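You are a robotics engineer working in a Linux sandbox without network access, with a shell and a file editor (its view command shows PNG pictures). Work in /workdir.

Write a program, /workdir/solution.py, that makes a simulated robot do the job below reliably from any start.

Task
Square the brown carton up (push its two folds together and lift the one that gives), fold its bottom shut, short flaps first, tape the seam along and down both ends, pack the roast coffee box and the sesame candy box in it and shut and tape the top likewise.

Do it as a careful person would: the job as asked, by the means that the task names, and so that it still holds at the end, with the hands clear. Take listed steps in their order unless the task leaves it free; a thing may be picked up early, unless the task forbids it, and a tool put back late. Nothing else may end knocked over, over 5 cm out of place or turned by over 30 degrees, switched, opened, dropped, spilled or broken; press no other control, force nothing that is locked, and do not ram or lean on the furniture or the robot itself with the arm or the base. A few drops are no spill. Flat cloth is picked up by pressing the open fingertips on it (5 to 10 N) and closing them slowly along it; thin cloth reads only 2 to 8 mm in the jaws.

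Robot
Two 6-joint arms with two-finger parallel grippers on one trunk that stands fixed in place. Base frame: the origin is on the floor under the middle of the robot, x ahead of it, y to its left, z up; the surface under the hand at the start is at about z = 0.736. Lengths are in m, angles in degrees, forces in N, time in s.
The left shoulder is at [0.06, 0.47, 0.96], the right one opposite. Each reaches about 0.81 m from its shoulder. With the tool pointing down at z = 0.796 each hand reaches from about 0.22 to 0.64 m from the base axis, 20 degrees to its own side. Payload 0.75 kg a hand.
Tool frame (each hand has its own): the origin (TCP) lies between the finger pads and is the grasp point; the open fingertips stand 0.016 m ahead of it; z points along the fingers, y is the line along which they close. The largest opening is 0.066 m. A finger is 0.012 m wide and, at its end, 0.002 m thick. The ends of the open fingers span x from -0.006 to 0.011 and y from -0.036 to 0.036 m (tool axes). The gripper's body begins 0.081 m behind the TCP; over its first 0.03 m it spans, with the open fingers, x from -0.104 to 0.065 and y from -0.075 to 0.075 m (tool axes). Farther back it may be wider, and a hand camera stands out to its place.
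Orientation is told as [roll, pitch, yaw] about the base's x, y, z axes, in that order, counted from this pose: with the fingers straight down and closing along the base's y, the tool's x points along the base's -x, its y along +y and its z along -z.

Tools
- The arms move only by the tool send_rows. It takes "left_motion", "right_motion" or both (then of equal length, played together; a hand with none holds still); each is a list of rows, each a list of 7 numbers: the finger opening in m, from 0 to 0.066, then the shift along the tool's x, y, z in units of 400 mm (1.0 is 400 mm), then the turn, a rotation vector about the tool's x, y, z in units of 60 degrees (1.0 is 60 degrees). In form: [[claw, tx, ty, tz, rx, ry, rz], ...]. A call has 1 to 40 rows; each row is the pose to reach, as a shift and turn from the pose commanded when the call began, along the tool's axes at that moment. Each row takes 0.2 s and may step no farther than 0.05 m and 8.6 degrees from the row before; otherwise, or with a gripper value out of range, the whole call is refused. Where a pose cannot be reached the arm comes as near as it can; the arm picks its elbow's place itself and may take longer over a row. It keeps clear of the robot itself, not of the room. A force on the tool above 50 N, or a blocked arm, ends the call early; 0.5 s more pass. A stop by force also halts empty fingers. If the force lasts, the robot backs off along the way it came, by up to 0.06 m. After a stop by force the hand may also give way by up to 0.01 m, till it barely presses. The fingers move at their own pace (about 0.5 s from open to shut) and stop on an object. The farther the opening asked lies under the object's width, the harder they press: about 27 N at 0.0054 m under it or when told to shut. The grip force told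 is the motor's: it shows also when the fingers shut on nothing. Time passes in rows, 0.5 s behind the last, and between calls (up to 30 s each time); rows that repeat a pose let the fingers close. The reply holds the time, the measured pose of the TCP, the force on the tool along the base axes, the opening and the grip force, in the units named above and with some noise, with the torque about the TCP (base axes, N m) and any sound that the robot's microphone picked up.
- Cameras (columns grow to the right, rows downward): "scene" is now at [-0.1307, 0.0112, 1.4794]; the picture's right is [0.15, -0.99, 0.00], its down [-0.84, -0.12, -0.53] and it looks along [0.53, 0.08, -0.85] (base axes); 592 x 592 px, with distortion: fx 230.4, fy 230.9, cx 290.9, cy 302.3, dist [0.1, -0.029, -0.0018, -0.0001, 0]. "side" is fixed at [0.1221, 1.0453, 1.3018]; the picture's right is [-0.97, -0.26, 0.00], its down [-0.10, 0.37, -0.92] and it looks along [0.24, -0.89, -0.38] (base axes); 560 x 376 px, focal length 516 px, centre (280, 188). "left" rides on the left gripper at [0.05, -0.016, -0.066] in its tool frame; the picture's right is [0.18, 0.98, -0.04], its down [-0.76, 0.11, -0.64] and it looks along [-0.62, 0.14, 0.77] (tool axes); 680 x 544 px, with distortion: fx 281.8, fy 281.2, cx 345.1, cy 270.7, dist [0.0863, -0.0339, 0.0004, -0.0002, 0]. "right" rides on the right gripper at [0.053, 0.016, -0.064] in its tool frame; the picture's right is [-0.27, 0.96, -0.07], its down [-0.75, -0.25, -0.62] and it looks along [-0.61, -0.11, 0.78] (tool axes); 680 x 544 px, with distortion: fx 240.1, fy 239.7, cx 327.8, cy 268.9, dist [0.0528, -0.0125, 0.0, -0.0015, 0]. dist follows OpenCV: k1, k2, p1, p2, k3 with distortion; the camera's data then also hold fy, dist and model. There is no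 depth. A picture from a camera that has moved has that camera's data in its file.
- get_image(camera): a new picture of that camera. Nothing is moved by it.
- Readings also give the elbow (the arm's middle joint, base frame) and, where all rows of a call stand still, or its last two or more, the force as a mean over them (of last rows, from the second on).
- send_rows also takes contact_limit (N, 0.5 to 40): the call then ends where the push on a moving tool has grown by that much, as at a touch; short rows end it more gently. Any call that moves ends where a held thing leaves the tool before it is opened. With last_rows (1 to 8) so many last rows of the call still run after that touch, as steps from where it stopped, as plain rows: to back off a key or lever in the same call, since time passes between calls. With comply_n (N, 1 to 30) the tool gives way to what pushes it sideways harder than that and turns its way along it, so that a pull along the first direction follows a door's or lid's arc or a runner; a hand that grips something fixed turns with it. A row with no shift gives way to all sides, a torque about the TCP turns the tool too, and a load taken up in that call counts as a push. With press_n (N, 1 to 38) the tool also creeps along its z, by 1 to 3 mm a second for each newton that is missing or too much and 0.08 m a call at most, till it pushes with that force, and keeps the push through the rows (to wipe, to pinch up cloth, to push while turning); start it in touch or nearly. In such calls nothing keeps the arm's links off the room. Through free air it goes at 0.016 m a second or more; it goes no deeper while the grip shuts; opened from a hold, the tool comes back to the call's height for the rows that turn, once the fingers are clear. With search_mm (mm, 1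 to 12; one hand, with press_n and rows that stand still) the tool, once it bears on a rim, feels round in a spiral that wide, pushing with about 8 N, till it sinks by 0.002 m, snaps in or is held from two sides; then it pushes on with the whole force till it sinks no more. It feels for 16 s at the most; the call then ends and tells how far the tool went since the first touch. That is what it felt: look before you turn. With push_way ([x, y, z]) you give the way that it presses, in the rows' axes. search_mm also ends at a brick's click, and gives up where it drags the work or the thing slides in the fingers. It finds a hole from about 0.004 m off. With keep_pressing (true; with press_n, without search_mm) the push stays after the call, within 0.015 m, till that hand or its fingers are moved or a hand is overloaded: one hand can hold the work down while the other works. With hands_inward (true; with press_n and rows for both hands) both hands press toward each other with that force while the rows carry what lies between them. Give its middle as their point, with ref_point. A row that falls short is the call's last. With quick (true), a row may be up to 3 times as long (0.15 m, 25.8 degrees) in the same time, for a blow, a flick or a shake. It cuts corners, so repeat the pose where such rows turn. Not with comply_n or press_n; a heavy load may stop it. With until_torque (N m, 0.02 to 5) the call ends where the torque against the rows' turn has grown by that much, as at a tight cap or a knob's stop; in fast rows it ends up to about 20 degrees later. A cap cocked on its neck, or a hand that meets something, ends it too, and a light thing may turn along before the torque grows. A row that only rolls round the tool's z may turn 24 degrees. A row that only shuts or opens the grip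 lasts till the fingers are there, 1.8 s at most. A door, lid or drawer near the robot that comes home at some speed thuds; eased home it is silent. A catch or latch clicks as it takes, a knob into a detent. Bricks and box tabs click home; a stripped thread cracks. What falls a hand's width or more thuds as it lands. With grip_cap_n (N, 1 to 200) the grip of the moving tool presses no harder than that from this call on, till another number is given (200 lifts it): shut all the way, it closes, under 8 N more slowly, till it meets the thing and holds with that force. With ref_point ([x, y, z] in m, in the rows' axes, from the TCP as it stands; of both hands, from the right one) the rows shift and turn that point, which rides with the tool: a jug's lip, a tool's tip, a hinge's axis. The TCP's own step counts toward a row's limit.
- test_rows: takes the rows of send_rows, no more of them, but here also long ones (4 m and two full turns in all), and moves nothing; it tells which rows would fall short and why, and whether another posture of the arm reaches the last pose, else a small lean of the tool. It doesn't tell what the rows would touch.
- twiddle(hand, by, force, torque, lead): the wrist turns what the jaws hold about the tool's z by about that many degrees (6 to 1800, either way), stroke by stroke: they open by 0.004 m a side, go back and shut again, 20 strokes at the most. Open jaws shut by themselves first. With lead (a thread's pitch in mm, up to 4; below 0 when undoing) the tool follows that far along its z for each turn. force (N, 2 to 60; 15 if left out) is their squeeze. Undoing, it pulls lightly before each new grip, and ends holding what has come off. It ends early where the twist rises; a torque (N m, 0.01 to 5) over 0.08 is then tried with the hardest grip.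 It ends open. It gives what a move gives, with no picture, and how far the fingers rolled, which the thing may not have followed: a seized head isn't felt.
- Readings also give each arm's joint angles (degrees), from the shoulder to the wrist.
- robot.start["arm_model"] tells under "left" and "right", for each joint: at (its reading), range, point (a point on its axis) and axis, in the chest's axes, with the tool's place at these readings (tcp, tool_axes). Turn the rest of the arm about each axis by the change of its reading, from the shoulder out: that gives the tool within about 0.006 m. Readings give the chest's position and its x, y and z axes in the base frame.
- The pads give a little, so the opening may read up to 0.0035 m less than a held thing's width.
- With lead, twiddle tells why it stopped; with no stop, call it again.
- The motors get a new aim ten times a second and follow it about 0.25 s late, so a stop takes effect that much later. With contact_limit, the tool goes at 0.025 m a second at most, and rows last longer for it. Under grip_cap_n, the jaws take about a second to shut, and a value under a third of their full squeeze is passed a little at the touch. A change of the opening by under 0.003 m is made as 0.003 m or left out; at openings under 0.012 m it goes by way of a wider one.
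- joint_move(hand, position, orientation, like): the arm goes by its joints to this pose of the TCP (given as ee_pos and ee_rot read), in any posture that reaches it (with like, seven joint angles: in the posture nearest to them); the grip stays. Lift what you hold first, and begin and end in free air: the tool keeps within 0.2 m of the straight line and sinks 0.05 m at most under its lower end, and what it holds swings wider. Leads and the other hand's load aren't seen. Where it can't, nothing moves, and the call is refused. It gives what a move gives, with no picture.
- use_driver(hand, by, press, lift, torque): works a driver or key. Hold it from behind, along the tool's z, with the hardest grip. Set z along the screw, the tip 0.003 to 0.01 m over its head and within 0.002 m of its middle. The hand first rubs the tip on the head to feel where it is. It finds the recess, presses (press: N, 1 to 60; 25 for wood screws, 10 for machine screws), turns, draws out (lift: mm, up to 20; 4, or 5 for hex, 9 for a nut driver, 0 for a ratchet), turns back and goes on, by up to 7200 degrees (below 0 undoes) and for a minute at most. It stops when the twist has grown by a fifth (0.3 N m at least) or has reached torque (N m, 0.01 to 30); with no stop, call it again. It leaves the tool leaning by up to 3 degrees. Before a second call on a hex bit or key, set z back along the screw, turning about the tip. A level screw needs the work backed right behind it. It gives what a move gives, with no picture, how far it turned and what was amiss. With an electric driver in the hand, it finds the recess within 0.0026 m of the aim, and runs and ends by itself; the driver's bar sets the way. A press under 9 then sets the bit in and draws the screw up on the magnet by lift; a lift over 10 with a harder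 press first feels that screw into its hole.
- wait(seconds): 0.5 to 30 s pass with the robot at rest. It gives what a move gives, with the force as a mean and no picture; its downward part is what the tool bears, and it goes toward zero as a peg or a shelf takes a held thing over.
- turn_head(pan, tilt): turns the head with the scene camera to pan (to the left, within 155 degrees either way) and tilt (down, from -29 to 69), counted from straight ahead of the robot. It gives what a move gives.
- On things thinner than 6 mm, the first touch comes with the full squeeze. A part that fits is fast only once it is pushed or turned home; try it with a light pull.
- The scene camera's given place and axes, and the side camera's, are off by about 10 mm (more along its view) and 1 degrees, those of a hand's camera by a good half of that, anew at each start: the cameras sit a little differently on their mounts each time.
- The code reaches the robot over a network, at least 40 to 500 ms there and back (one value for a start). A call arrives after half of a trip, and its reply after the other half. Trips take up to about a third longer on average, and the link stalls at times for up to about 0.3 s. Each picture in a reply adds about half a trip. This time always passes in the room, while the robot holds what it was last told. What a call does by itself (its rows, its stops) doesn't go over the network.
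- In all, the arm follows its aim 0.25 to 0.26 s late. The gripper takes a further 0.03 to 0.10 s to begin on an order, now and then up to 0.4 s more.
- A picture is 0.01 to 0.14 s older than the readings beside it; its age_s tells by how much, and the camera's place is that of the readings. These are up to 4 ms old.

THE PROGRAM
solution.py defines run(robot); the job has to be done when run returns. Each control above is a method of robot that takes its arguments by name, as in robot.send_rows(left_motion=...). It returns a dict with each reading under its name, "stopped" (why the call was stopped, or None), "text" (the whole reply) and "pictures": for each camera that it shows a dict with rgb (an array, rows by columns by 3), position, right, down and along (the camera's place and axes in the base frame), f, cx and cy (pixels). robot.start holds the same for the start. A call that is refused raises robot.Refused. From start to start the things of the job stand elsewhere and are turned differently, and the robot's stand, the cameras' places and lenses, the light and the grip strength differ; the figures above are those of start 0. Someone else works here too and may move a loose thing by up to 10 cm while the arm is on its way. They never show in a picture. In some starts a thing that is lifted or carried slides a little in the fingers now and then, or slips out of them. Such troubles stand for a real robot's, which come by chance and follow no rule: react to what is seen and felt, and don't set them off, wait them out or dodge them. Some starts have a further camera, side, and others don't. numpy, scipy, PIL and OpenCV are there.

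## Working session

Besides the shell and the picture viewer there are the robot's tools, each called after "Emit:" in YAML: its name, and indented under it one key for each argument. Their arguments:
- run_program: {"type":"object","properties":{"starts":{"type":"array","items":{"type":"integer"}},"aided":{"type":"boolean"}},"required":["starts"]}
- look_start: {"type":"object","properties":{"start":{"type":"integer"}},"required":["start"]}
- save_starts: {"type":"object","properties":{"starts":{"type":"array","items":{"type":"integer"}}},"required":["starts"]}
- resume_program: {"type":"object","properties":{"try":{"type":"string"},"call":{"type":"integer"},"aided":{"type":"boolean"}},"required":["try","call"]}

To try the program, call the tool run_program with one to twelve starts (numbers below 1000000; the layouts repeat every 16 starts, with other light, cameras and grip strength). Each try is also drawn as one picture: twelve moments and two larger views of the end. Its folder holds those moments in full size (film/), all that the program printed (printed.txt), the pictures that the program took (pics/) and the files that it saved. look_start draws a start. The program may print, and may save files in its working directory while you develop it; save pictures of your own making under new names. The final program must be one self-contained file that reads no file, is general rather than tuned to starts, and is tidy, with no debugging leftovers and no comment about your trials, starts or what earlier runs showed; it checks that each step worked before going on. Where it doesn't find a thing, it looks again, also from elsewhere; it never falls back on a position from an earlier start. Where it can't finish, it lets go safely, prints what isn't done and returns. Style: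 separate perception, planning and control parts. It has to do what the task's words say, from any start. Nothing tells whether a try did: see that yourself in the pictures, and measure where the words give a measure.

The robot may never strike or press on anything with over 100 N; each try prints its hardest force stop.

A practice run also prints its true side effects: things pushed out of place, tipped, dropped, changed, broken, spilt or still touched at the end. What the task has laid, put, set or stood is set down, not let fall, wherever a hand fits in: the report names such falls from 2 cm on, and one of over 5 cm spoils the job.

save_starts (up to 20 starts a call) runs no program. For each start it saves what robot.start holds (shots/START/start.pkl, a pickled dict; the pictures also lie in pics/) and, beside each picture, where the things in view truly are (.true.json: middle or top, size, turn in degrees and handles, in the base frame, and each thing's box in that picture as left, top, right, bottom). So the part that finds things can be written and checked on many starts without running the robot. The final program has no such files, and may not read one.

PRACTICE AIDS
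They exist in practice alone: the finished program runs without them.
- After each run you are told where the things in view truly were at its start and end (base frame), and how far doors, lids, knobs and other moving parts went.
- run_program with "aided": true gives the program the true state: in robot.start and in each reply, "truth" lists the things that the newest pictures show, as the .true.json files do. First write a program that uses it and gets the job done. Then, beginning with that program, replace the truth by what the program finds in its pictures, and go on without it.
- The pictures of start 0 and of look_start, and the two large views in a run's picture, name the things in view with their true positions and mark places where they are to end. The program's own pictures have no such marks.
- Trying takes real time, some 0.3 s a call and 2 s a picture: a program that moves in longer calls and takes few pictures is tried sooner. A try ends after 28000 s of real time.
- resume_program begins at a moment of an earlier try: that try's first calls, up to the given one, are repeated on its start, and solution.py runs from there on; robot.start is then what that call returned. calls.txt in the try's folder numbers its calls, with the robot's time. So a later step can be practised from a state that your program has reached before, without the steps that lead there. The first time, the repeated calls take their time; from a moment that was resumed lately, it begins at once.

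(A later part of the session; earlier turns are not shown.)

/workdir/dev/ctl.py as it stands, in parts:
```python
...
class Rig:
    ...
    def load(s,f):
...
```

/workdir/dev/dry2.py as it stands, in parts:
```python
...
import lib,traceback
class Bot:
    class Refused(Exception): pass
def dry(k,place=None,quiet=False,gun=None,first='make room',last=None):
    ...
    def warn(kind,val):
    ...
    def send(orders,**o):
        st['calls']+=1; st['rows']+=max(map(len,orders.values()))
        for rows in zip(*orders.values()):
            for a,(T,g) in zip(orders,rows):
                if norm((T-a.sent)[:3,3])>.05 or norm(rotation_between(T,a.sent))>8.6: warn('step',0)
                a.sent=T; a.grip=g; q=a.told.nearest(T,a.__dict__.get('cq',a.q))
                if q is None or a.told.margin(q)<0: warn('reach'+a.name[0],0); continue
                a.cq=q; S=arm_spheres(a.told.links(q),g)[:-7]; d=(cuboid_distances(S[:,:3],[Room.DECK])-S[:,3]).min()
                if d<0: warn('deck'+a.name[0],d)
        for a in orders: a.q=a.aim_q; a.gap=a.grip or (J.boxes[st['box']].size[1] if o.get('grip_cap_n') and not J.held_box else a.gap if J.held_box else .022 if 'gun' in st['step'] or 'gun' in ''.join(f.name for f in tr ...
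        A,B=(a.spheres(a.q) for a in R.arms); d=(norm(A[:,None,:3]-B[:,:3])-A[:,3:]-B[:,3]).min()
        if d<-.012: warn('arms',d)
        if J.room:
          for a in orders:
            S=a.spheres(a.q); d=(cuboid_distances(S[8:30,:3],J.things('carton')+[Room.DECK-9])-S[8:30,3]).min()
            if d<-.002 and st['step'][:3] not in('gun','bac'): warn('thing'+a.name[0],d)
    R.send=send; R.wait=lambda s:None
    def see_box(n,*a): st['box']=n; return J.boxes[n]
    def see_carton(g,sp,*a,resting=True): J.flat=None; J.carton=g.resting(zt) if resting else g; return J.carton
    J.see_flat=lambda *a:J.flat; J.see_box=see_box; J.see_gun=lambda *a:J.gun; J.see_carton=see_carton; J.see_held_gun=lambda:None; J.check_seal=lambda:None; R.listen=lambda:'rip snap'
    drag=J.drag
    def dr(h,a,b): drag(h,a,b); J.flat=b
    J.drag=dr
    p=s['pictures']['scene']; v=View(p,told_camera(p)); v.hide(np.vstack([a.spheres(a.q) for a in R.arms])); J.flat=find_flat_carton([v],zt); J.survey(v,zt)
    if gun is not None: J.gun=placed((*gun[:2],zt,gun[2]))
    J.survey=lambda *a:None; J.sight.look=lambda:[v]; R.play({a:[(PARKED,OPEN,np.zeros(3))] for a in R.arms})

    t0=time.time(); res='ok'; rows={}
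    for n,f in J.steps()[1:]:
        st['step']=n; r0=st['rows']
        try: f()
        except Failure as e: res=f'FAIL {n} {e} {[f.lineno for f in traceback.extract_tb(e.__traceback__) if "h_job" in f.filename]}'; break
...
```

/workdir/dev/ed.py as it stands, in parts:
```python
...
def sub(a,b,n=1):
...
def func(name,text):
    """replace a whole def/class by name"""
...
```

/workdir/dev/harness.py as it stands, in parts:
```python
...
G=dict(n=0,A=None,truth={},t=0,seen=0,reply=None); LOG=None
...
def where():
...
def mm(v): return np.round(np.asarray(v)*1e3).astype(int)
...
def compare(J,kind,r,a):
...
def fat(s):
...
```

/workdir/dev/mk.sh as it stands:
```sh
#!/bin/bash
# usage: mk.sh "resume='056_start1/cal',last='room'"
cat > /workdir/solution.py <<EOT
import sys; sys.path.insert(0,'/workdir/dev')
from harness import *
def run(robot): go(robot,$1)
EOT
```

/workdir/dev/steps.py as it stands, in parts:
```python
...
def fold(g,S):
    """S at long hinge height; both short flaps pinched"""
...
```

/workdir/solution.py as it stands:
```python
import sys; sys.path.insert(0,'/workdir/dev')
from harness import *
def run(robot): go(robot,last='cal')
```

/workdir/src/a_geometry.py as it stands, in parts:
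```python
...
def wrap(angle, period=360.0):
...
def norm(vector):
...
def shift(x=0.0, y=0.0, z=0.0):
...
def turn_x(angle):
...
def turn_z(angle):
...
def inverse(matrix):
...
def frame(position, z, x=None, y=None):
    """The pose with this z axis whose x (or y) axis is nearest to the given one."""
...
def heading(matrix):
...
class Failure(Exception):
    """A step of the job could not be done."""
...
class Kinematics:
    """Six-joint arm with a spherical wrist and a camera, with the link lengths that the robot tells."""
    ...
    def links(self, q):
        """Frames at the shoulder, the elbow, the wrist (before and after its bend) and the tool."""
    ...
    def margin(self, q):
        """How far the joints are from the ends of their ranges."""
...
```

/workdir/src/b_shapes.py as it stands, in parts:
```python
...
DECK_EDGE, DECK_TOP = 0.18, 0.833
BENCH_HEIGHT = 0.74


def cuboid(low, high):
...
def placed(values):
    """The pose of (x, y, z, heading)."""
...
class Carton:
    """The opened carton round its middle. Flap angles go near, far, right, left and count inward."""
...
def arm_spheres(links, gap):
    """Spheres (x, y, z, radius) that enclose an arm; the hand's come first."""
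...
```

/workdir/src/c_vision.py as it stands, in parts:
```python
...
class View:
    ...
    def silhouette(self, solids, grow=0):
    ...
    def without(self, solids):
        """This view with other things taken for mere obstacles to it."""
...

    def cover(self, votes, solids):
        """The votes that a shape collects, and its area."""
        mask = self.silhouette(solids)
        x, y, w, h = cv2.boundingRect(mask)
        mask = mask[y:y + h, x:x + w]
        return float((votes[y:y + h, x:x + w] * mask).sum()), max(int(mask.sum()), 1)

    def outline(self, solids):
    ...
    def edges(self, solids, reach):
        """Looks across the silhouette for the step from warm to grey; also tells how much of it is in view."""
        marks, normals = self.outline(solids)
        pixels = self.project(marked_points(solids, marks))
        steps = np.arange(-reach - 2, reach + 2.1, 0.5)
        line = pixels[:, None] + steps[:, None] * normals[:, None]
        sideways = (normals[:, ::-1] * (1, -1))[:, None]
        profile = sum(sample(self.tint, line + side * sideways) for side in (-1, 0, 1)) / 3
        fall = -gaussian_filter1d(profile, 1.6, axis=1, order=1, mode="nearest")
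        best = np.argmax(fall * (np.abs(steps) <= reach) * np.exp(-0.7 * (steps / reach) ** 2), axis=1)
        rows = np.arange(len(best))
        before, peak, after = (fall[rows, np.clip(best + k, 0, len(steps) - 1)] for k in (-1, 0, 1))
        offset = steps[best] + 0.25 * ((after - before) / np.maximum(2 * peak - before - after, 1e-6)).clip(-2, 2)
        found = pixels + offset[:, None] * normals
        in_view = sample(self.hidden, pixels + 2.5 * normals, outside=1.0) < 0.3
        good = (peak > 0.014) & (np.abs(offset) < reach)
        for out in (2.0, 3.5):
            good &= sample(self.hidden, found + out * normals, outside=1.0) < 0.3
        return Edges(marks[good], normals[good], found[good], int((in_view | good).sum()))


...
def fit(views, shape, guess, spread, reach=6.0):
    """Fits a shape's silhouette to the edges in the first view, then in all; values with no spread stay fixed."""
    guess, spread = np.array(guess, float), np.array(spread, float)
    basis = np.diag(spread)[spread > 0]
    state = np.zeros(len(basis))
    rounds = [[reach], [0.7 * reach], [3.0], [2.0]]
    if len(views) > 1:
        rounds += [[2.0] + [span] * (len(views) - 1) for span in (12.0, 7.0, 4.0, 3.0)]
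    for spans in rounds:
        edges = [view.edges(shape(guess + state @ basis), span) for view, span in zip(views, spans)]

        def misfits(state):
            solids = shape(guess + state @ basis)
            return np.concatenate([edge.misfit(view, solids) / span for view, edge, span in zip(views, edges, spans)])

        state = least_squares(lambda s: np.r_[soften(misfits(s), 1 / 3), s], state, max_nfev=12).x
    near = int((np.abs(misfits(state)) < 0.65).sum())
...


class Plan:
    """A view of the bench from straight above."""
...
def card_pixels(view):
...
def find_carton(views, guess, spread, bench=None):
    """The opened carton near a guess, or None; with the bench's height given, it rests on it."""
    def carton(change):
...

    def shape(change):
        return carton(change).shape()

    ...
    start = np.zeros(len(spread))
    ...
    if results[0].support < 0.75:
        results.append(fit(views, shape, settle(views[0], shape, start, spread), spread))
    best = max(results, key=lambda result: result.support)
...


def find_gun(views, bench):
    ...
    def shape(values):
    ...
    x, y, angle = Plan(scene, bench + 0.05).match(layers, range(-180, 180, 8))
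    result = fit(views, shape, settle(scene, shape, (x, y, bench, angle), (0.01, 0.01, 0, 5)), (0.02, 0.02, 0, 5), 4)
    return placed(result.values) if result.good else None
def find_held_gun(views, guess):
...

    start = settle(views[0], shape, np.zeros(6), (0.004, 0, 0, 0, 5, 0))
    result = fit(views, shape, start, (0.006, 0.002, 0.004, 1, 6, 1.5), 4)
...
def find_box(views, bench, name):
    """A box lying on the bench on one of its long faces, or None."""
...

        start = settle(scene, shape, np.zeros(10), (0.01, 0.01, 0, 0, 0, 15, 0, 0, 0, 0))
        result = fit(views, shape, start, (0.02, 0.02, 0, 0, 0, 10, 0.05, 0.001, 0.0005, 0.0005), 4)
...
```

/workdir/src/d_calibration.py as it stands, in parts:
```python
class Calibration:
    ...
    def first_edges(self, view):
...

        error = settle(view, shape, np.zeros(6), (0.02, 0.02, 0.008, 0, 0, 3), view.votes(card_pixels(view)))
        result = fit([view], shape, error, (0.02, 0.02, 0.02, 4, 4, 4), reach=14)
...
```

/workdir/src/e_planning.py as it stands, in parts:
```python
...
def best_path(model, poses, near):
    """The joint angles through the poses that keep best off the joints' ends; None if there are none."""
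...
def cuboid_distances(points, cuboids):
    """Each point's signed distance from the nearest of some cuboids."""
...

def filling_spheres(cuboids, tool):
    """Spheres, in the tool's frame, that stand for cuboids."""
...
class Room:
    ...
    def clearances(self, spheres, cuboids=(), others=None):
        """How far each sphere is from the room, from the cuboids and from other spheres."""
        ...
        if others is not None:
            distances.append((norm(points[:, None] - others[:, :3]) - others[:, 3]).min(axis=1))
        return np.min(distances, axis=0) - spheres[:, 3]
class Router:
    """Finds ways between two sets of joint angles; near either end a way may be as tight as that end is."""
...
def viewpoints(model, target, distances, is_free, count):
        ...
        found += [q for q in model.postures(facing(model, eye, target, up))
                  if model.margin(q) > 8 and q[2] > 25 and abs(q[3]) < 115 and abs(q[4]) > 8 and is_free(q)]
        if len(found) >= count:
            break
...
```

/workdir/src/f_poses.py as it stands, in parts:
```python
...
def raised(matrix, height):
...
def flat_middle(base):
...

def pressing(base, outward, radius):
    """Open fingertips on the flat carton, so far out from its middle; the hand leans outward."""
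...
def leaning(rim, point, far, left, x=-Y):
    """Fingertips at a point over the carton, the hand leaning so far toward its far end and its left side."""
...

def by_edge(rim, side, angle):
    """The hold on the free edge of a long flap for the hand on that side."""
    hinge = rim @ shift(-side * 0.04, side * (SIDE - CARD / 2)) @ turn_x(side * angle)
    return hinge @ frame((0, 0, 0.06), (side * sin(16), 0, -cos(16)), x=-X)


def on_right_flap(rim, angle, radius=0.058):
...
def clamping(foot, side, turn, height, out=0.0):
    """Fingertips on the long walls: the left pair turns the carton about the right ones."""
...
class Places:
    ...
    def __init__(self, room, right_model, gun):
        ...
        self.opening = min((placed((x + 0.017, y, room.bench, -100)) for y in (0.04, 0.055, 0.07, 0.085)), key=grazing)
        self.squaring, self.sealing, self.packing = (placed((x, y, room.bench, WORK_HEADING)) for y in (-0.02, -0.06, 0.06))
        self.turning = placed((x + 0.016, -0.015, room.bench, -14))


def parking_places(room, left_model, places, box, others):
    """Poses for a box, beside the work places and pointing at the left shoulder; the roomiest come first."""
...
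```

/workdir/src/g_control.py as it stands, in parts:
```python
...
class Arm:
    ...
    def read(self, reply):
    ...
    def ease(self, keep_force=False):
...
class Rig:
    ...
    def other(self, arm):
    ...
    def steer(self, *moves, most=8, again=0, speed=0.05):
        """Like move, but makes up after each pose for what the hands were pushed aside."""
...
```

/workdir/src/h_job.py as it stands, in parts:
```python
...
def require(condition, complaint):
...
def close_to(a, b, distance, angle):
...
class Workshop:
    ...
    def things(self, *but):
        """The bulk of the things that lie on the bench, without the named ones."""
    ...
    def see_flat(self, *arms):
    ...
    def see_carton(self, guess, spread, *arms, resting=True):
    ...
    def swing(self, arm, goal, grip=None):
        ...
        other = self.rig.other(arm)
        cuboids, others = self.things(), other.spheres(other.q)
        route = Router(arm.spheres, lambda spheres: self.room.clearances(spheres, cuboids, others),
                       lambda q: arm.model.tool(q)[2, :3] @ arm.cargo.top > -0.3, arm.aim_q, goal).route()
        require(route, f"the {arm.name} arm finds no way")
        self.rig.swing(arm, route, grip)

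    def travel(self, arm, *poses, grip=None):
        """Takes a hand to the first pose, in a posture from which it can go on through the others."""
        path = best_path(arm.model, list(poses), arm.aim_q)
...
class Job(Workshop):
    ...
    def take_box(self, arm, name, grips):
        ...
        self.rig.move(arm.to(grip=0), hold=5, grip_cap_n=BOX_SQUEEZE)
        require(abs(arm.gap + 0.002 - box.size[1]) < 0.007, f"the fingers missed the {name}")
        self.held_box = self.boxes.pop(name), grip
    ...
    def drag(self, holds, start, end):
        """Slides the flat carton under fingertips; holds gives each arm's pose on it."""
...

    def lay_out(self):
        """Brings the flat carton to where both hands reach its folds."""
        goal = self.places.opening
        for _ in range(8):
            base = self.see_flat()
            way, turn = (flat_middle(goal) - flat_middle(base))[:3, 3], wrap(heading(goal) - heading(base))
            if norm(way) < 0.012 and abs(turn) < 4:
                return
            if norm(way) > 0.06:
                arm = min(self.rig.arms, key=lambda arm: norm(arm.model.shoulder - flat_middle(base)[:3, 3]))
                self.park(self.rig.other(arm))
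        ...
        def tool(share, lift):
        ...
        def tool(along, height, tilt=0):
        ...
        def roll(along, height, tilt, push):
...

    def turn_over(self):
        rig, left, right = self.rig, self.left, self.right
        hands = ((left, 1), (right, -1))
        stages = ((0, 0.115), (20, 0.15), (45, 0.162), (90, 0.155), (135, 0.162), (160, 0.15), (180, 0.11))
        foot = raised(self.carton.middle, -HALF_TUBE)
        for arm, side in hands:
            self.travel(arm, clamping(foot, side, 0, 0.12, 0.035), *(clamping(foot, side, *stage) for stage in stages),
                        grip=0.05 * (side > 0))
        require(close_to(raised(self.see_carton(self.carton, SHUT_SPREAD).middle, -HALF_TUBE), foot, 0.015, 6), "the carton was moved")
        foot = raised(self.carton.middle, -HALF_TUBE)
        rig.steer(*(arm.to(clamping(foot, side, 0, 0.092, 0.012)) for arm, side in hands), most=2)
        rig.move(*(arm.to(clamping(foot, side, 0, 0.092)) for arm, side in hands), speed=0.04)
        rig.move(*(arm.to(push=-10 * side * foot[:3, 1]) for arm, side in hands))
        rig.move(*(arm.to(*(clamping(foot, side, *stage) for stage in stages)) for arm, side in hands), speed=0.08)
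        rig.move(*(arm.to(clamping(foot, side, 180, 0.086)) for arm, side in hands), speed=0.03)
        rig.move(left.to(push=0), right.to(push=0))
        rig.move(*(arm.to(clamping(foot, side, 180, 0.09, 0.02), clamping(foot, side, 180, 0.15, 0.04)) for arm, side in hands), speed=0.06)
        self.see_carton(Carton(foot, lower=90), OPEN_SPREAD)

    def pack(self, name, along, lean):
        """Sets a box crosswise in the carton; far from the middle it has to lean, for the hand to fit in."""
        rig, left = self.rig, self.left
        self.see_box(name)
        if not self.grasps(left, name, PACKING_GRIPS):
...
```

View /tmp/m.png

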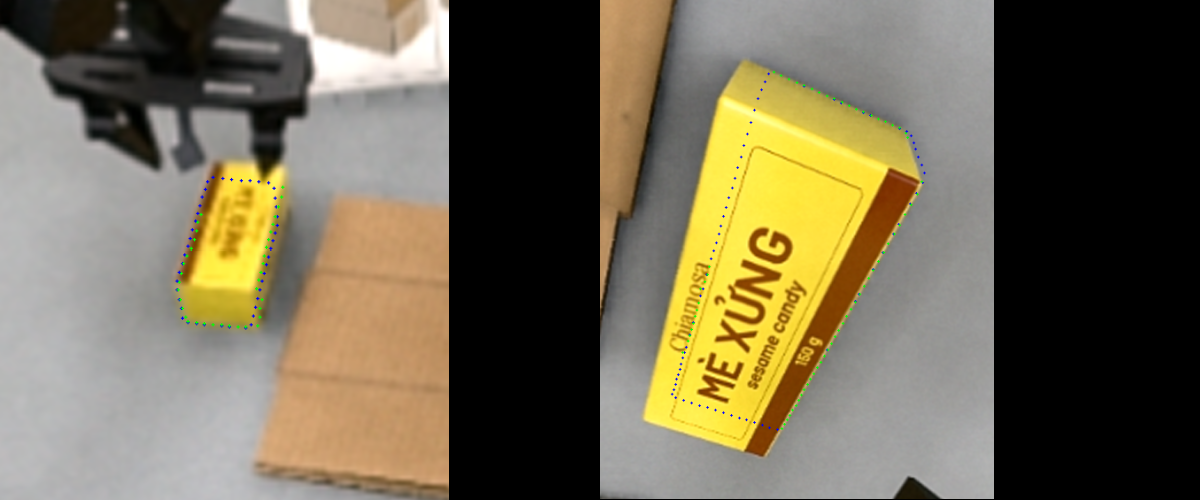

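```bash
cd /workdir && git init -q 2>/dev/null; cp -r src /workdir/src_074; cd dev; python3 - <<'EOF'
from ed import *
sub("""        steps = np.arange(-reach - 2, reach + 2.1, 0.5)""","""        steps = np.arange(-reach - 3, reach + 3.1, 0.5)""")
sub("""        best = np.argmax(fall * (np.abs(steps) <= reach) * np.exp(-0.7 * (steps / reach) ** 2), axis=1)
""","""        possible = (np.roll(profile, -5, axis=1) < 0.15 + 0.3 * profile) & (np.abs(steps) <= reach)
        best = np.argmax(fall * possible * np.exp(-0.7 * (steps / reach) ** 2), axis=1)
""")
sub("good = (peak > 0.014) & (np.abs(offset) < reach)","good = possible[rows, best] & (peak > 0.014) & (np.abs(offset) < reach)")
func('settle','''
def settle(views, shape, guess, steps, wanted=lambda view: view.warm):
    """Coarse search for the values with which a shape covers most of the wanted colour."""
    votes = [view.votes(wanted(view)) for view in views]

    def score(values):
        solids = shape(values)
        return sum(view.cover(its_votes, solids) for view, its_votes in zip(views, votes))

    values, steps = np.array(guess, float), np.array(steps, float)
    best, random = score(values), np.random.default_rng(0)
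    for scale in (1, 0.5, 0.25, 0.12):
        moves = np.r_[np.diag(steps)[steps > 0], 0.7 * steps * random.normal(size=(4, len(steps)))] * scale
        for _ in range(4):
            before = best
            for move in np.r_[moves, -moves]:
                best, values = max((best, values), (score(values + move), values + move), key=lambda pair: pair[0])
            if best == before:
                break
    return values
''')
func('votes','''
    def votes(self, wanted):
        """+1 where a thing may be, -1 where it cannot, 0 where the view is blocked."""
        return np.where(wanted, 1.0, self.hidden - 1.0).astype(np.float32)
''')
func('cover','''
    def cover(self, votes, solids):
        """The votes that a shape collects."""
        mask = self.silhouette(solids)
        x, y, w, h = cv2.boundingRect(mask)
        return float((votes[y:y + h, x:x + w] * mask[y:y + h, x:x + w]).sum())
''')
sub("settle(views[0], shape, start, spread)","settle(views[:1], shape, start, spread)")
sub("settle(scene, shape, (x, y, bench, angle)","settle([scene], shape, (x, y, bench, angle)")
sub("start = settle(views[0], shape, np.zeros(6)","start = settle(views[:1], shape, np.zeros(6)")
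sub("settle(scene, shape, np.zeros(10), (0.01, 0.01, 0, 0, 0, 15, 0, 0, 0, 0))","settle(views, shape, np.zeros(10), (0.01, 0.01, 0, 0, 0, 15, 0, 0, 0, 0))")
sub("settle(view, shape, np.zeros(6), (0.02, 0.02, 0.008, 0, 0, 3), view.votes(card_pixels(view)))","settle([view], shape, np.zeros(6), (0.02, 0.02, 0.008, 0, 0, 3), card_pixels)")
EOF
cat > rebox.py <<'EOF'
from harness import *
import glob
for f in sorted(glob.glob('/workdir/runs/%s*/v*_box.pkl'%(sys.argv[1] if len(sys.argv)>1 else ''))):
    d=pickle.load(open(f,'rb')); G['A']=d['A']; G['truth']=d['truth']; LAST.clear()
    V=[fat(s).without(d['things']) for s in d['views']]
    b=find_box(V,d['bench'],d['args'][0]); print(f[14:-8],len(V),compare(None,'see_box',b,0)[1] if b else None,[round(x.support,2) for x in LAST])
EOF
python3 rebox.py 07
```

```text
071_start0/v065 1 sesame [0.374 0.085 0.735] 159 err [ 0 -1 -2] 0.7 size [-4 -3 -2] [1.0, 0.95]
071_start0/v069 2 sesame [0.373 0.084 0.735] 158 err [ 0 -2 -1] 0.1 size [0 0 0] [0.99, 0.8]
071_start0/v082 1 roast  [0.578 0.077 0.735] -14 err [ 1 -1 -1] 1.0 size [-5 -3 -2] [0.98, 0.95]
071_start0/v086 2 roast  [0.578 0.076 0.735] 166 err [ 1 -2  0] 0.6 size [-1 -1 -1] [0.97, 0.87]
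071_start3/v065 1 roast  [0.395 0.184 0.73 ] -19 err [ 1 -2 -1] -0.0 size [-4 -1 -2] [0.93, 0.79]
071_start3/v069 2 roast  [0.395 0.184 0.73 ] 161 err [ 1 -2  0] 0.1 size [0 1 0] [0.95, 0.73]
071_start3/v082 1 sesame [0.573 0.166 0.73 ] -5 err [ 2  1 -1] 0.0 size [-4 -3 -3] [1.0, 0.88]
071_start3/v086 2 sesame [0.57  0.167 0.73 ] -6 err [-1  2 -1] -0.1 size [-7 -4 -3] [0.59, 0.66]
071_start4/v066 1 sesame [0.416 0.181 0.738] 10 err [ 2 -2 -1] -0.2 size [-1 -1  0] [1.0, 0.73]
071_start4/v070 2 sesame [0.415 0.183 0.738] 10 err [1 1 0] -0.2 size [0 0 1] [0.97, 0.76]
071_start4/v083 1 roast  [0.575 0.066 0.738] 57 err [ 1 -1 -3] 4.5 size [-5 -4 -4] [0.78, 0.68]
071_start4/v088 2 roast  [0.578 0.07  0.738] 51 err [ 4  3 -1] -0.8 size [1 0 0] [0.74, 0.57]
071_start4/v104 2 roast  [ 0.324 -0.049  0.738] 88 err [ 1 -1 -1] 0.5 size [ 0 -2  0] [0.88, 0.81]
```

```bash
cd /workdir/dev; python3 - <<'EOF'
from ed import *
sub("for span in (12.0, 7.0, 4.0, 3.0)]","for span in (22.0, 12.0, 7.0, 4.0, 3.0)]")
EOF
python3 rebox.py 07 | grep " 2 [sr]"; cat > recarton.py <<'EOF'
from harness import *
import glob
for f in sorted(glob.glob('/workdir/runs/%s*/v*_carton.pkl'%(sys.argv[1] if len(sys.argv)>1 else ''))):
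    d=pickle.load(open(f,'rb')); G['A']=d['A']; G['truth']=d['truth']; LAST.clear()
    V=[fat(s).without(d['things']) for s in d['views']]
    b=find_carton(V,d['args'][0],d['args'][1],d['bench'] if d['k'].get('resting',True) else None); o=d['result']
    print(f[14:-11],len(V),(mm((b.middle-o.middle)[:3,3]),round(heading(b.middle)-heading(o.middle),1),round(b.corner-o.corner),np.round(np.subtract(b.upper,o.upper))) if b and o else None,[round(x.support,2) for x in LAST])
EOF
python3 recarton.py 071_start0 | sed 's/array//g; s/np.float64//'; python3 recarton.py 069 | sed 's/array//g; s/np.float64//'
```

```text
071_start0/v069 2 sesame [0.373 0.084 0.735] 158 err [ 0 -2 -1] 0.1 size [0 0 0] [0.99, 0.77]
071_start0/v086 2 roast  [0.579 0.076 0.735] 166 err [ 1 -2  0] 0.6 size [-1 -1 -1] [0.97, 0.87]
071_start3/v069 2 roast  [0.395 0.184 0.73 ] 161 err [ 1 -2  0] 0.1 size [0 1 0] [0.95, 0.73]
071_start3/v086 2 sesame [0.573 0.164 0.73 ] -6 err [ 2 -2  0] -0.1 size [0 0 0] [0.98, 0.66]
071_start4/v070 2 sesame [0.415 0.183 0.738] 10 err [1 1 0] -0.2 size [0 0 1] [0.97, 0.76]
071_start4/v088 2 roast  [0.578 0.07  0.738] 51 err [ 4  3 -1] -0.8 size [1 0 0] [0.74, 0.66]
071_start4/v104 2 roast  [ 0.324 -0.049  0.738] 88 err [ 1 -1 -1] 0.5 size [ 0 -2  0] [0.88, 0.81]
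071_start0/v146 1 (([0, 0, 0]), (0.0), 0, ([0., 0., 0., 0.])) [0.99]
071_start0/v157 1 (([0, 0, 0]), (-0.0), 0, ([0., 0., 0., 0.])) [0.96]
071_start0/v163 1 (([0, 0, 0]), (0.0), 0, ([0., 0., 0., 0.])) [0.96]
071_start0/v170 3 (([0, 0, 0]), (-0.1), 0, ([0., 0., 3., 0.])) [0.87]
071_start0/v180 1 (([0, 0, 0]), (-0.0), 0, ([ 0.,  0.,  0., -0.])) [0.96]
071_start0/v187 3 (([0, 0, 0]), (0.0), 0, ([-0., -0.,  0., -0.])) [0.91]
071_start0/v198 1 (([0, 0, 0]), (0.0), 0, ([ 0.,  0., -0.,  0.])) [0.93]
071_start0/v203 2 (([0, 0, 0]), (-0.0), 0, ([ 0., -0., -0.,  0.])) [0.89]
071_start0/v237 2 (([0, 0, 0]), (0.0), 0, ([ 0.,  0.,  0., -0.])) [0.9]
071_start0/v251 1 (([0, 0, 0]), (0.0), 0, ([ 0.,  0., -0., -0.])) [0.92]
071_start0/v270 1 (([0, 0, 0]), (-0.0), 0, ([0., 0., 0., 0.])) [0.96]
071_start0/v330 1 (([0, 0, 0]), (0.0), 0, ([0., 0., 0., 0.])) [0.97]
071_start0/v338 1 (([0, 0, 0]), (0.0), 0, ([0., 0., 0., 0.])) [0.98]
071_start0/v343 1 (([0, 0, 0]), (0.0), 0, ([0., 0., 0., 0.])) [0.96]
071_start0/v352 1 (([0, 0, 0]), (0.0), 0, ([-0., -0.,  0., -0.])) [0.99]
069_start1/v370 1 (([0, 0, 0]), (-0.2), 0, ([0., 0., 0., 0.])) [0.92]
069_start1/v377 1 (([1, 0, 0]), (-0.5), -1, ([0., 0., 0., 0.])) [0.92]
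069_start1/v386 1 (([0, 0, 0]), (-0.0), 0, ([-0., -0., -0.,  0.])) [0.96]
069_start1/v393 3 (([0, 0, 0]), (-0.0), 0, ([-0., -0.,  0.,  0.])) [0.91]
069_start1/v404 1 (([0, 0, 0]), (-0.0), 0, ([ 0.,  0.,  0., -0.])) [0.98]
069_start1/v418 1 (([0, 0, 0]), (0.0), 0, ([0., 0., 0., 0.])) [0.93]
069_start1/v442 1 (([0, 0, 0]), (0.0), 0, ([ 0.,  0., -0.,  0.])) [0.99]
069_start1/v459 3 (([0, 0, 0]), (-0.0), 0, ([0., 0., 0., 0.])) [0.93]
069_start1/v467 1 (([0, 0, 0]), (-0.0), 0, ([-0., -0., -0.,  0.])) [0.97]
069_start1/v472 2 (([0, 0, 0]), (0.0), 0, ([-0., -0., -0.,  0.])) [0.96]
069_start1/v506 2 (([0, 0, 0]), (0.0), 0, ([ 0.,  0., -0.,  0.])) [0.95]
069_start1/v520 1 (([0, 0, 0]), (0.0), 0, ([0., 0., 0., 0.])) [0.96]
069_start1/v539 1 (([0, 0, 0]), (-0.0), 0, ([0., 0., 0., 0.])) [0.99]
069_start1/v636 1 (([0, 0, 0]), (0.0), 0, ([0., 0., 0., 0.])) [1.0]
```

```bash
cd /workdir/dev; python3 - <<'EOF'
from ed import *
# D
sub('''def filling_spheres(cuboids, tool):''','''def sphere_distances(points, spheres):
    return (norm(points[:, None] - spheres[:, :3]) - spheres[:, 3]).min(axis=1)


def elbow_room(model, q):
    """How far the hand keeps from its own upper arm and from the column that the arm stands on."""
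    spheres = arm_spheres(model.links(q), OPEN)
    hand, column = spheres[:HAND_SPHERES], [(*model.shoulder - depth * Z, 0.075) for depth in (0, 0.06, 0.12)]
    return (sphere_distances(hand[:, :3], np.r_[spheres[-4:], column]) - hand[:, 3]).min()


def filling_spheres(cuboids, tool):''')
sub("distances.append((norm(points[:, None] - others[:, :3]) - others[:, 3]).min(axis=1))","distances.append(sphere_distances(points, others))")
sub("BENCH_HEIGHT = 0.74\n","BENCH_HEIGHT = 0.74\nFINGER_SPHERES, HAND_SPHERES = 8, 16\n")
# A
func('by_edge','''
def by_edge(rim, side, angle):
    """The hold on the free edge of a long flap for the hand on that side."""
    hinge, lean = rim @ shift(-side * 0.04, side * (SIDE - CARD / 2)) @ turn_x(side * angle), 24 if side > 0 else -6
    return hinge @ frame((0, 0, 0.06), (sin(lean), 0, -cos(lean)), x=-X)
''')
sub("""        self.squaring, self.sealing, self.packing = (placed((x, y, room.bench, WORK_HEADING)) for y in (-0.02, -0.06, 0.06))
""","""        self.squaring, self.sealing, self.turned, self.packing = (
            placed((x, y, room.bench, WORK_HEADING)) for y in (-0.02, -0.06, -0.01, 0.06))
""")
func('turn_over','''
    def turn_over(self):
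        rig, left, right, goal = self.rig, self.left, self.right, self.places.turned
        hands = ((left, 1), (right, -1))
        stages = ((0, 0.115), (20, 0.15), (45, 0.162), (90, 0.155), (135, 0.162), (160, 0.15), (180, 0.11))

        def way(side):
            return [clamping(foot, side, *stage) for stage in stages] + [clamping(goal, side, 180, 0.105)]

        foot = raised(self.carton.middle, -HALF_TUBE)
        for arm, side in hands:
            self.travel(arm, clamping(foot, side, 0, 0.12, 0.035), *way(side), grip=0.05 * (side > 0))
        require(close_to(raised(self.see_carton(self.carton, SHUT_SPREAD).middle, -HALF_TUBE), foot, 0.015, 6), "the carton was moved")
        foot = raised(self.carton.middle, -HALF_TUBE)
        rig.steer(*(arm.to(clamping(foot, side, 0, 0.092, 0.012)) for arm, side in hands), most=2)
        rig.move(*(arm.to(clamping(foot, side, 0, 0.092)) for arm, side in hands), speed=0.04)
        rig.move(*(arm.to(push=-10 * side * foot[:3, 1]) for arm, side in hands))
        rig.move(*(arm.to(*way(side)[:-1]) for arm, side in hands), speed=0.08)
        rig.move(*(arm.to(way(side)[-1], clamping(goal, side, 180, 0.086), push=-10 * side * goal[:3, 1]) for arm, side in hands), speed=0.03)
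        rig.move(left.to(push=0), right.to(push=0))
        rig.move(*(arm.to(clamping(goal, side, 180, 0.09, 0.02), clamping(goal, side, 180, 0.15, 0.04)) for arm, side in hands), speed=0.06)
        self.see_carton(Carton(goal, lower=90), OPEN_SPREAD)
''')
# C
func('pressing','''
def flat_edge(base, side, along):
    """A place on the flat carton's outline, with y pointing outward; side is that way's angle from the right fold."""
    reach = HALF_TUBE if side % 180 else (LENGTH + WIDTH) / 2
    return flat_middle(base) @ turn_z(side - 90) @ shift(along, reach)


def at_edge(edge, way, along, outward, out=0.0):
    """Shut fingertips beside an edge on the bench; the hand leans so far along the edge and away from it."""
    return leaning(edge, (0, out + 0.003, 0.003), way * along, outward, x=way * X)
''')
sub('''def parking_places(''','''def edge_stance(model, room, things, edges):
    """The best stance, as (merit, the arguments of at_edge), in which a hand can go along with an edge."""
    best = (-np.inf, None)
    for stance in product((1, -1), (0, 20, 38), (25, 42, 5, -12)):
        merit = -0.05 * abs(stance[2] - 25) - 0.03 * stance[1]
        tools = [at_edge(edge, *stance, out=0.008) for edge in edges]
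        path = merit > best[0] and best_path(model, [raised(tools[0], 0.07), *tools, raised(tools[-1], 0.05)], PARKED)
        if path and min(q[2] for q in path) > 25 and min(map(model.margin, path)) > 6:
            spheres = np.array([arm_spheres(model.links(q), 0.0) for q in path])
            fingers, rest = (part.reshape(-1, 4) for part in np.split(spheres, [FINGER_SPHERES], axis=1))
            gap = min(room.clearances(rest, things).min(), Plan.at(room.clear, fingers).min(),
                      (cuboid_distances(fingers[:, :3], things) - fingers[:, 3]).min())
            best = max(best, (merit + 400 * min(gap - 0.008, 0), stance), key=lambda pair: pair[0])
    return best


def sliding_plan(models, room, things, start, goal):
    """The flat carton's poses on its way, or part of it, and for the left and the right hand (edges, stance)."""
    first, last = flat_middle(start), flat_middle(goal)
    way, turn = (last - first)[:3, 3], wrap(heading(last) - heading(first))
    sides = sorted((0, 90, 180, 270), key=lambda side: -sin(heading(start) + side + turn / 4))[:2]
    plans = []
    for (shifted, turned), side, along in product(((1, 1), (1, 0.5), (0.5, 0.25)), sides, (0, -0.04, 0.04, -0.09, 0.09)):
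        if plans and max(plan[0] for plan in plans) > -2 - 4 * (1 - turned):
            break
        bases = [shift(*way * shifted * min(1, 1.5 * share)) @ first @ turn_z(turn * turned * share) @ shift(-WIDTH / 2)
                 for share in np.linspace(0, 1, 4)]
        ways = [[flat_edge(base, side + flip, along * cos(flip)) for base in bases] for flip in (0, 180)]
        merits, stances = zip(*(edge_stance(model, room, things, edges) for model, edges in zip(models, ways)))
        plans.append((min(merits) - 4 * (1 - turned), list(zip(ways, stances))))
    merit, plan = max(plans, key=lambda plan: plan[0])
    return plan if merit > -11 else None


def parking_places(''')
func('drag','''
    def slide_flat(self, goal):
        """Takes the flat carton between both hands' fingertips and slides it toward a goal."""
        rig, start = self.rig, self.flat
        plan = sliding_plan([arm.model for arm in rig.arms], self.room, self.things("carton"), start, goal)
        require(plan, "the hands do not get at the flat carton's edges")
        hands = [(arm, edges, stance) for arm, (edges, stance) in zip(rig.arms, plan)]

        def at(stage, out=0.0, height=0.0, force=0):
            return [arm.to(raised(at_edge(edges[stage], *stance, out), height), push=-force * edges[stage][:3, 1])
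                    for arm, edges, stance in hands]

        for arm, edges, stance in hands:
            tools = [at_edge(edge, *stance, 0.008) for edge in edges]
            self.travel(arm, raised(tools[0], 0.07), *tools, grip=0)
        if close_to(self.see_flat(), start, 0.005, 2):
            rig.steer(*at(0, 0.01, 0.025), most=2)
            rig.move(*at(0, 0.01), speed=0.04)
            rig.move(*at(0), speed=0.03)
            for stage in range(4):
                rig.move(*at(stage, force=4), speed=0.06)
            for arm in rig.arms:
                arm.ease()
            rig.move(*at(-1, 0.01))
            rig.move(*at(-1, 0.01, 0.05))
''')
func('lay_out','''
    def lay_out(self):
        """Brings the flat carton to where both hands reach its folds."""
        goal = self.places.opening
        for _ in range(6):
            if close_to(flat_middle(self.see_flat()), flat_middle(goal), 0.016, 5):
                return
            self.slide_flat(goal)
        raise Failure("the flat carton does not follow the fingers")
''')
sub("abs(arm.gap + 0.002 - box.size[1]) < 0.007","abs(arm.gap + 0.002 - box.size[1]) < 0.009")
EOF
python3 - <<'EOF'
from lib import *
s=start(8); m=Kinematics('right',s)
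for q in ([-42.0, -53.6,155.7, 36.4, 89.3, -105.9],PARKED,[0,-40,140,0,90,0],[0,-30,140,0,70,0],[0,-20,130,0,90,0]): print(q,elbow_room(m,np.array(q,float)))
EOF
```

```text
[-42.0, -53.6, 155.7, 36.4, 89.3, -105.9] -0.01666160016440335
[-15. -15.  95.   0.  90.   0.] 0.1814005474140951
[0, -40, 140, 0, 90, 0] 0.023354154664893864
[0, -30, 140, 0, 70, 0] 0.039089193085905596
[0, -20, 130, 0, 90, 0] 0.07099681743358228
```

```bash
cd /workdir/dev; python3 - <<'EOF'
from ed import *
sub("""                  if model.margin(q) > 8 and q[2] > 25 and abs(q[3]) < 115 and abs(q[4]) > 8 and is_free(q)]""",
"""                  if model.margin(q) > 8 and q[2] > 25 and abs(q[3]) < 115 and abs(q[4]) > 8
                  and elbow_room(model, q) > 0.04 and is_free(q)]""")
sub("""        cuboids, others = self.things(), other.spheres(other.q)
        route = Router(arm.spheres, lambda spheres: self.room.clearances(spheres, cuboids, others),
                       lambda q: arm.model.tool(q)[2, :3] @ arm.cargo.top > -0.3, arm.aim_q, goal).route()
""","""        cuboids, others = self.things(), other.spheres(other.q)
        least = min(0.02, elbow_room(arm.model, arm.aim_q), elbow_room(arm.model, goal)) - 0.005

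        def allowed(q):
            return arm.model.tool(q)[2, :3] @ arm.cargo.top > -0.3 and elbow_room(arm.model, q) > least

        route = Router(arm.spheres, lambda spheres: self.room.clearances(spheres, cuboids, others), allowed, arm.aim_q, goal).route()
""")
s=open('dry2.py').read()
s=s.replace("""    drag=J.drag
    def dr(h,a,b): drag(h,a,b); J.flat=b
    J.drag=dr
""","""    drag=J.slide_flat
    def dr(g):
        t0=time.time(); drag(g); e=PL[0][0][0]; J.flat=e[-1]@inverse(e[0])@J.flat; print('   slide',[s for _,s in PL[0]],round(heading(J.flat)),f'{time.time()-t0:.1f}s')
    J.slide_flat=dr
""").replace("class Bot:","""PL=[0]; _sp=lib.sliding_plan
def _sp2(*a): PL[0]=_sp(*a); return PL[0]
lib.sliding_plan=_sp2
class Bot:""").replace("                if d<0: warn('deck'+a.name[0],d)\n","                if d<0: warn('deck'+a.name[0],d)\n                d=elbow_room(a.told,q)\n                if d<0.005: warn('self'+a.name[0],d)\n")
open('dry2.py','w').write(s)
EOF
(python3 dry2.py 0 1 2 3 4 5 6 7 > /tmp/a.txt 2>&1 & python3 dry2.py 8 9 10 11 12 13 14 15 > /tmp/b.txt 2>&1; wait); cat /tmp/a.txt /tmp/b.txt | cut -c1-220
```

```text
   slide [(-1, 20, 25), (1, 0, 5)] -100 0.2s
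0 0.385 0.04 ok 384c 2117r 5s 
   slide [(1, 0, 25), (-1, 20, 25)] -100 0.2s
1 0.385 0.04 ok 386c 2269r 6s 
   slide [(1, 0, 25), (1, 0, 5)] -100 0.2s
2 0.398 0.04 ok 386c 2237r 7s 
   slide [(1, 0, 25), (1, 0, 5)] -100 0.3s
3 0.398 0.04 ok 384c 2146r 6s 
   slide [(-1, 20, 25), (1, 20, -12)] -100 3.4s
4 0.385 0.085 ok 398c 2222r 9s open:thingr@249=-2
   slide [(-1, 20, 25), (1, 0, 25)] -100 0.1s
5 0.385 0.04 ok 404c 2198r 6s 
6 0.385 0.04 FAIL open the left hand cannot reach [0.44 0.06 0.75] [249, 243, 231] 32c 185r 2s 
   slide [(1, 20, 25), (1, 0, 5)] -100 0.6s
7 0.385 0.04 ok 398c 2255r 6s 
   slide [(1, 0, 25), (-1, 20, 25)] -100 0.3s
8 0.385 0.04 ok 407c 2441r 7s 
   slide [(1, 20, -12), (1, 0, -12)] -100 1.3s
9 0.385 0.04 ok 385c 2209r 8s 
   slide [(1, 0, 25), (1, 0, 25)] -100 0.2s
10 0.385 0.04 ok 384c 2148r 7s 
   slide [(1, 0, 25), (1, 0, -12)] -100 1.4s
11 0.385 0.04 ok 384c 2197r 8s 
   slide [(-1, 20, 25), (1, 0, 25)] -163 2.0s
   slide [(-1, 0, 25), (1, 0, 25)] -132 1.3s
   slide [(-1, 20, 25), (-1, 20, 25)] -100 0.2s
12 0.385 0.04 ok 406c 2246r 9s room:deckl@154=-1
   slide [(1, 0, 25), (1, 0, 5)] -100 0.2s
13 0.385 0.04 ok 386c 2191r 7s 
   slide [(1, 0, 25), (1, 0, 25)] -100 0.2s
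14 0.385 0.04 ok 406c 2324r 6s 
   slide [(1, 0, 25), (-1, 0, 25)] -100 0.3s
15 0.385 0.04 ok 385c 2223r 8s room:deckl@154=-3
```

```bash
cd /workdir/dev; python3 - <<'EOF'
from ed import *
sub("if path and min(q[2] for q in path) > 25 and min(map(model.margin, path)) > 6:","if path and all(q[2] > 25 and abs(q[4]) > 12 and model.margin(q) > 6 for q in path):")
EOF
(python3 dry2.py 0 1 2 3 4 5 6 7 > /tmp/a.txt 2>&1 & python3 dry2.py 8 9 10 11 12 13 14 15 > /tmp/b.txt 2>&1; wait); cat /tmp/a.txt /tmp/b.txt | cut -c1-220 | grep -v slide; ./mk.sh "last=None"
```

```text
0 0.385 0.04 ok 384c 2117r 6s 
1 0.385 0.04 ok 386c 2269r 7s 
2 0.398 0.04 ok 386c 2237r 7s 
3 0.398 0.04 ok 384c 2146r 7s 
4 0.385 0.085 ok 398c 2222r 10s open:thingr@249=-2
5 0.385 0.04 ok 404c 2198r 7s 
6 0.385 0.04 ok 386c 2322r 9s 
7 0.385 0.04 ok 398c 2255r 7s 
8 0.385 0.04 ok 407c 2441r 8s 
9 0.385 0.04 ok 385c 2209r 8s 
10 0.385 0.04 ok 384c 2148r 7s 
11 0.385 0.04 ok 384c 2197r 9s 
12 0.385 0.04 ok 406c 2267r 10s room:deckl@154=-1
13 0.385 0.04 ok 386c 2191r 7s 
14 0.385 0.04 ok 406c 2324r 7s 
15 0.385 0.04 ok 385c 2223r 8s room:deckl@154=-3
```

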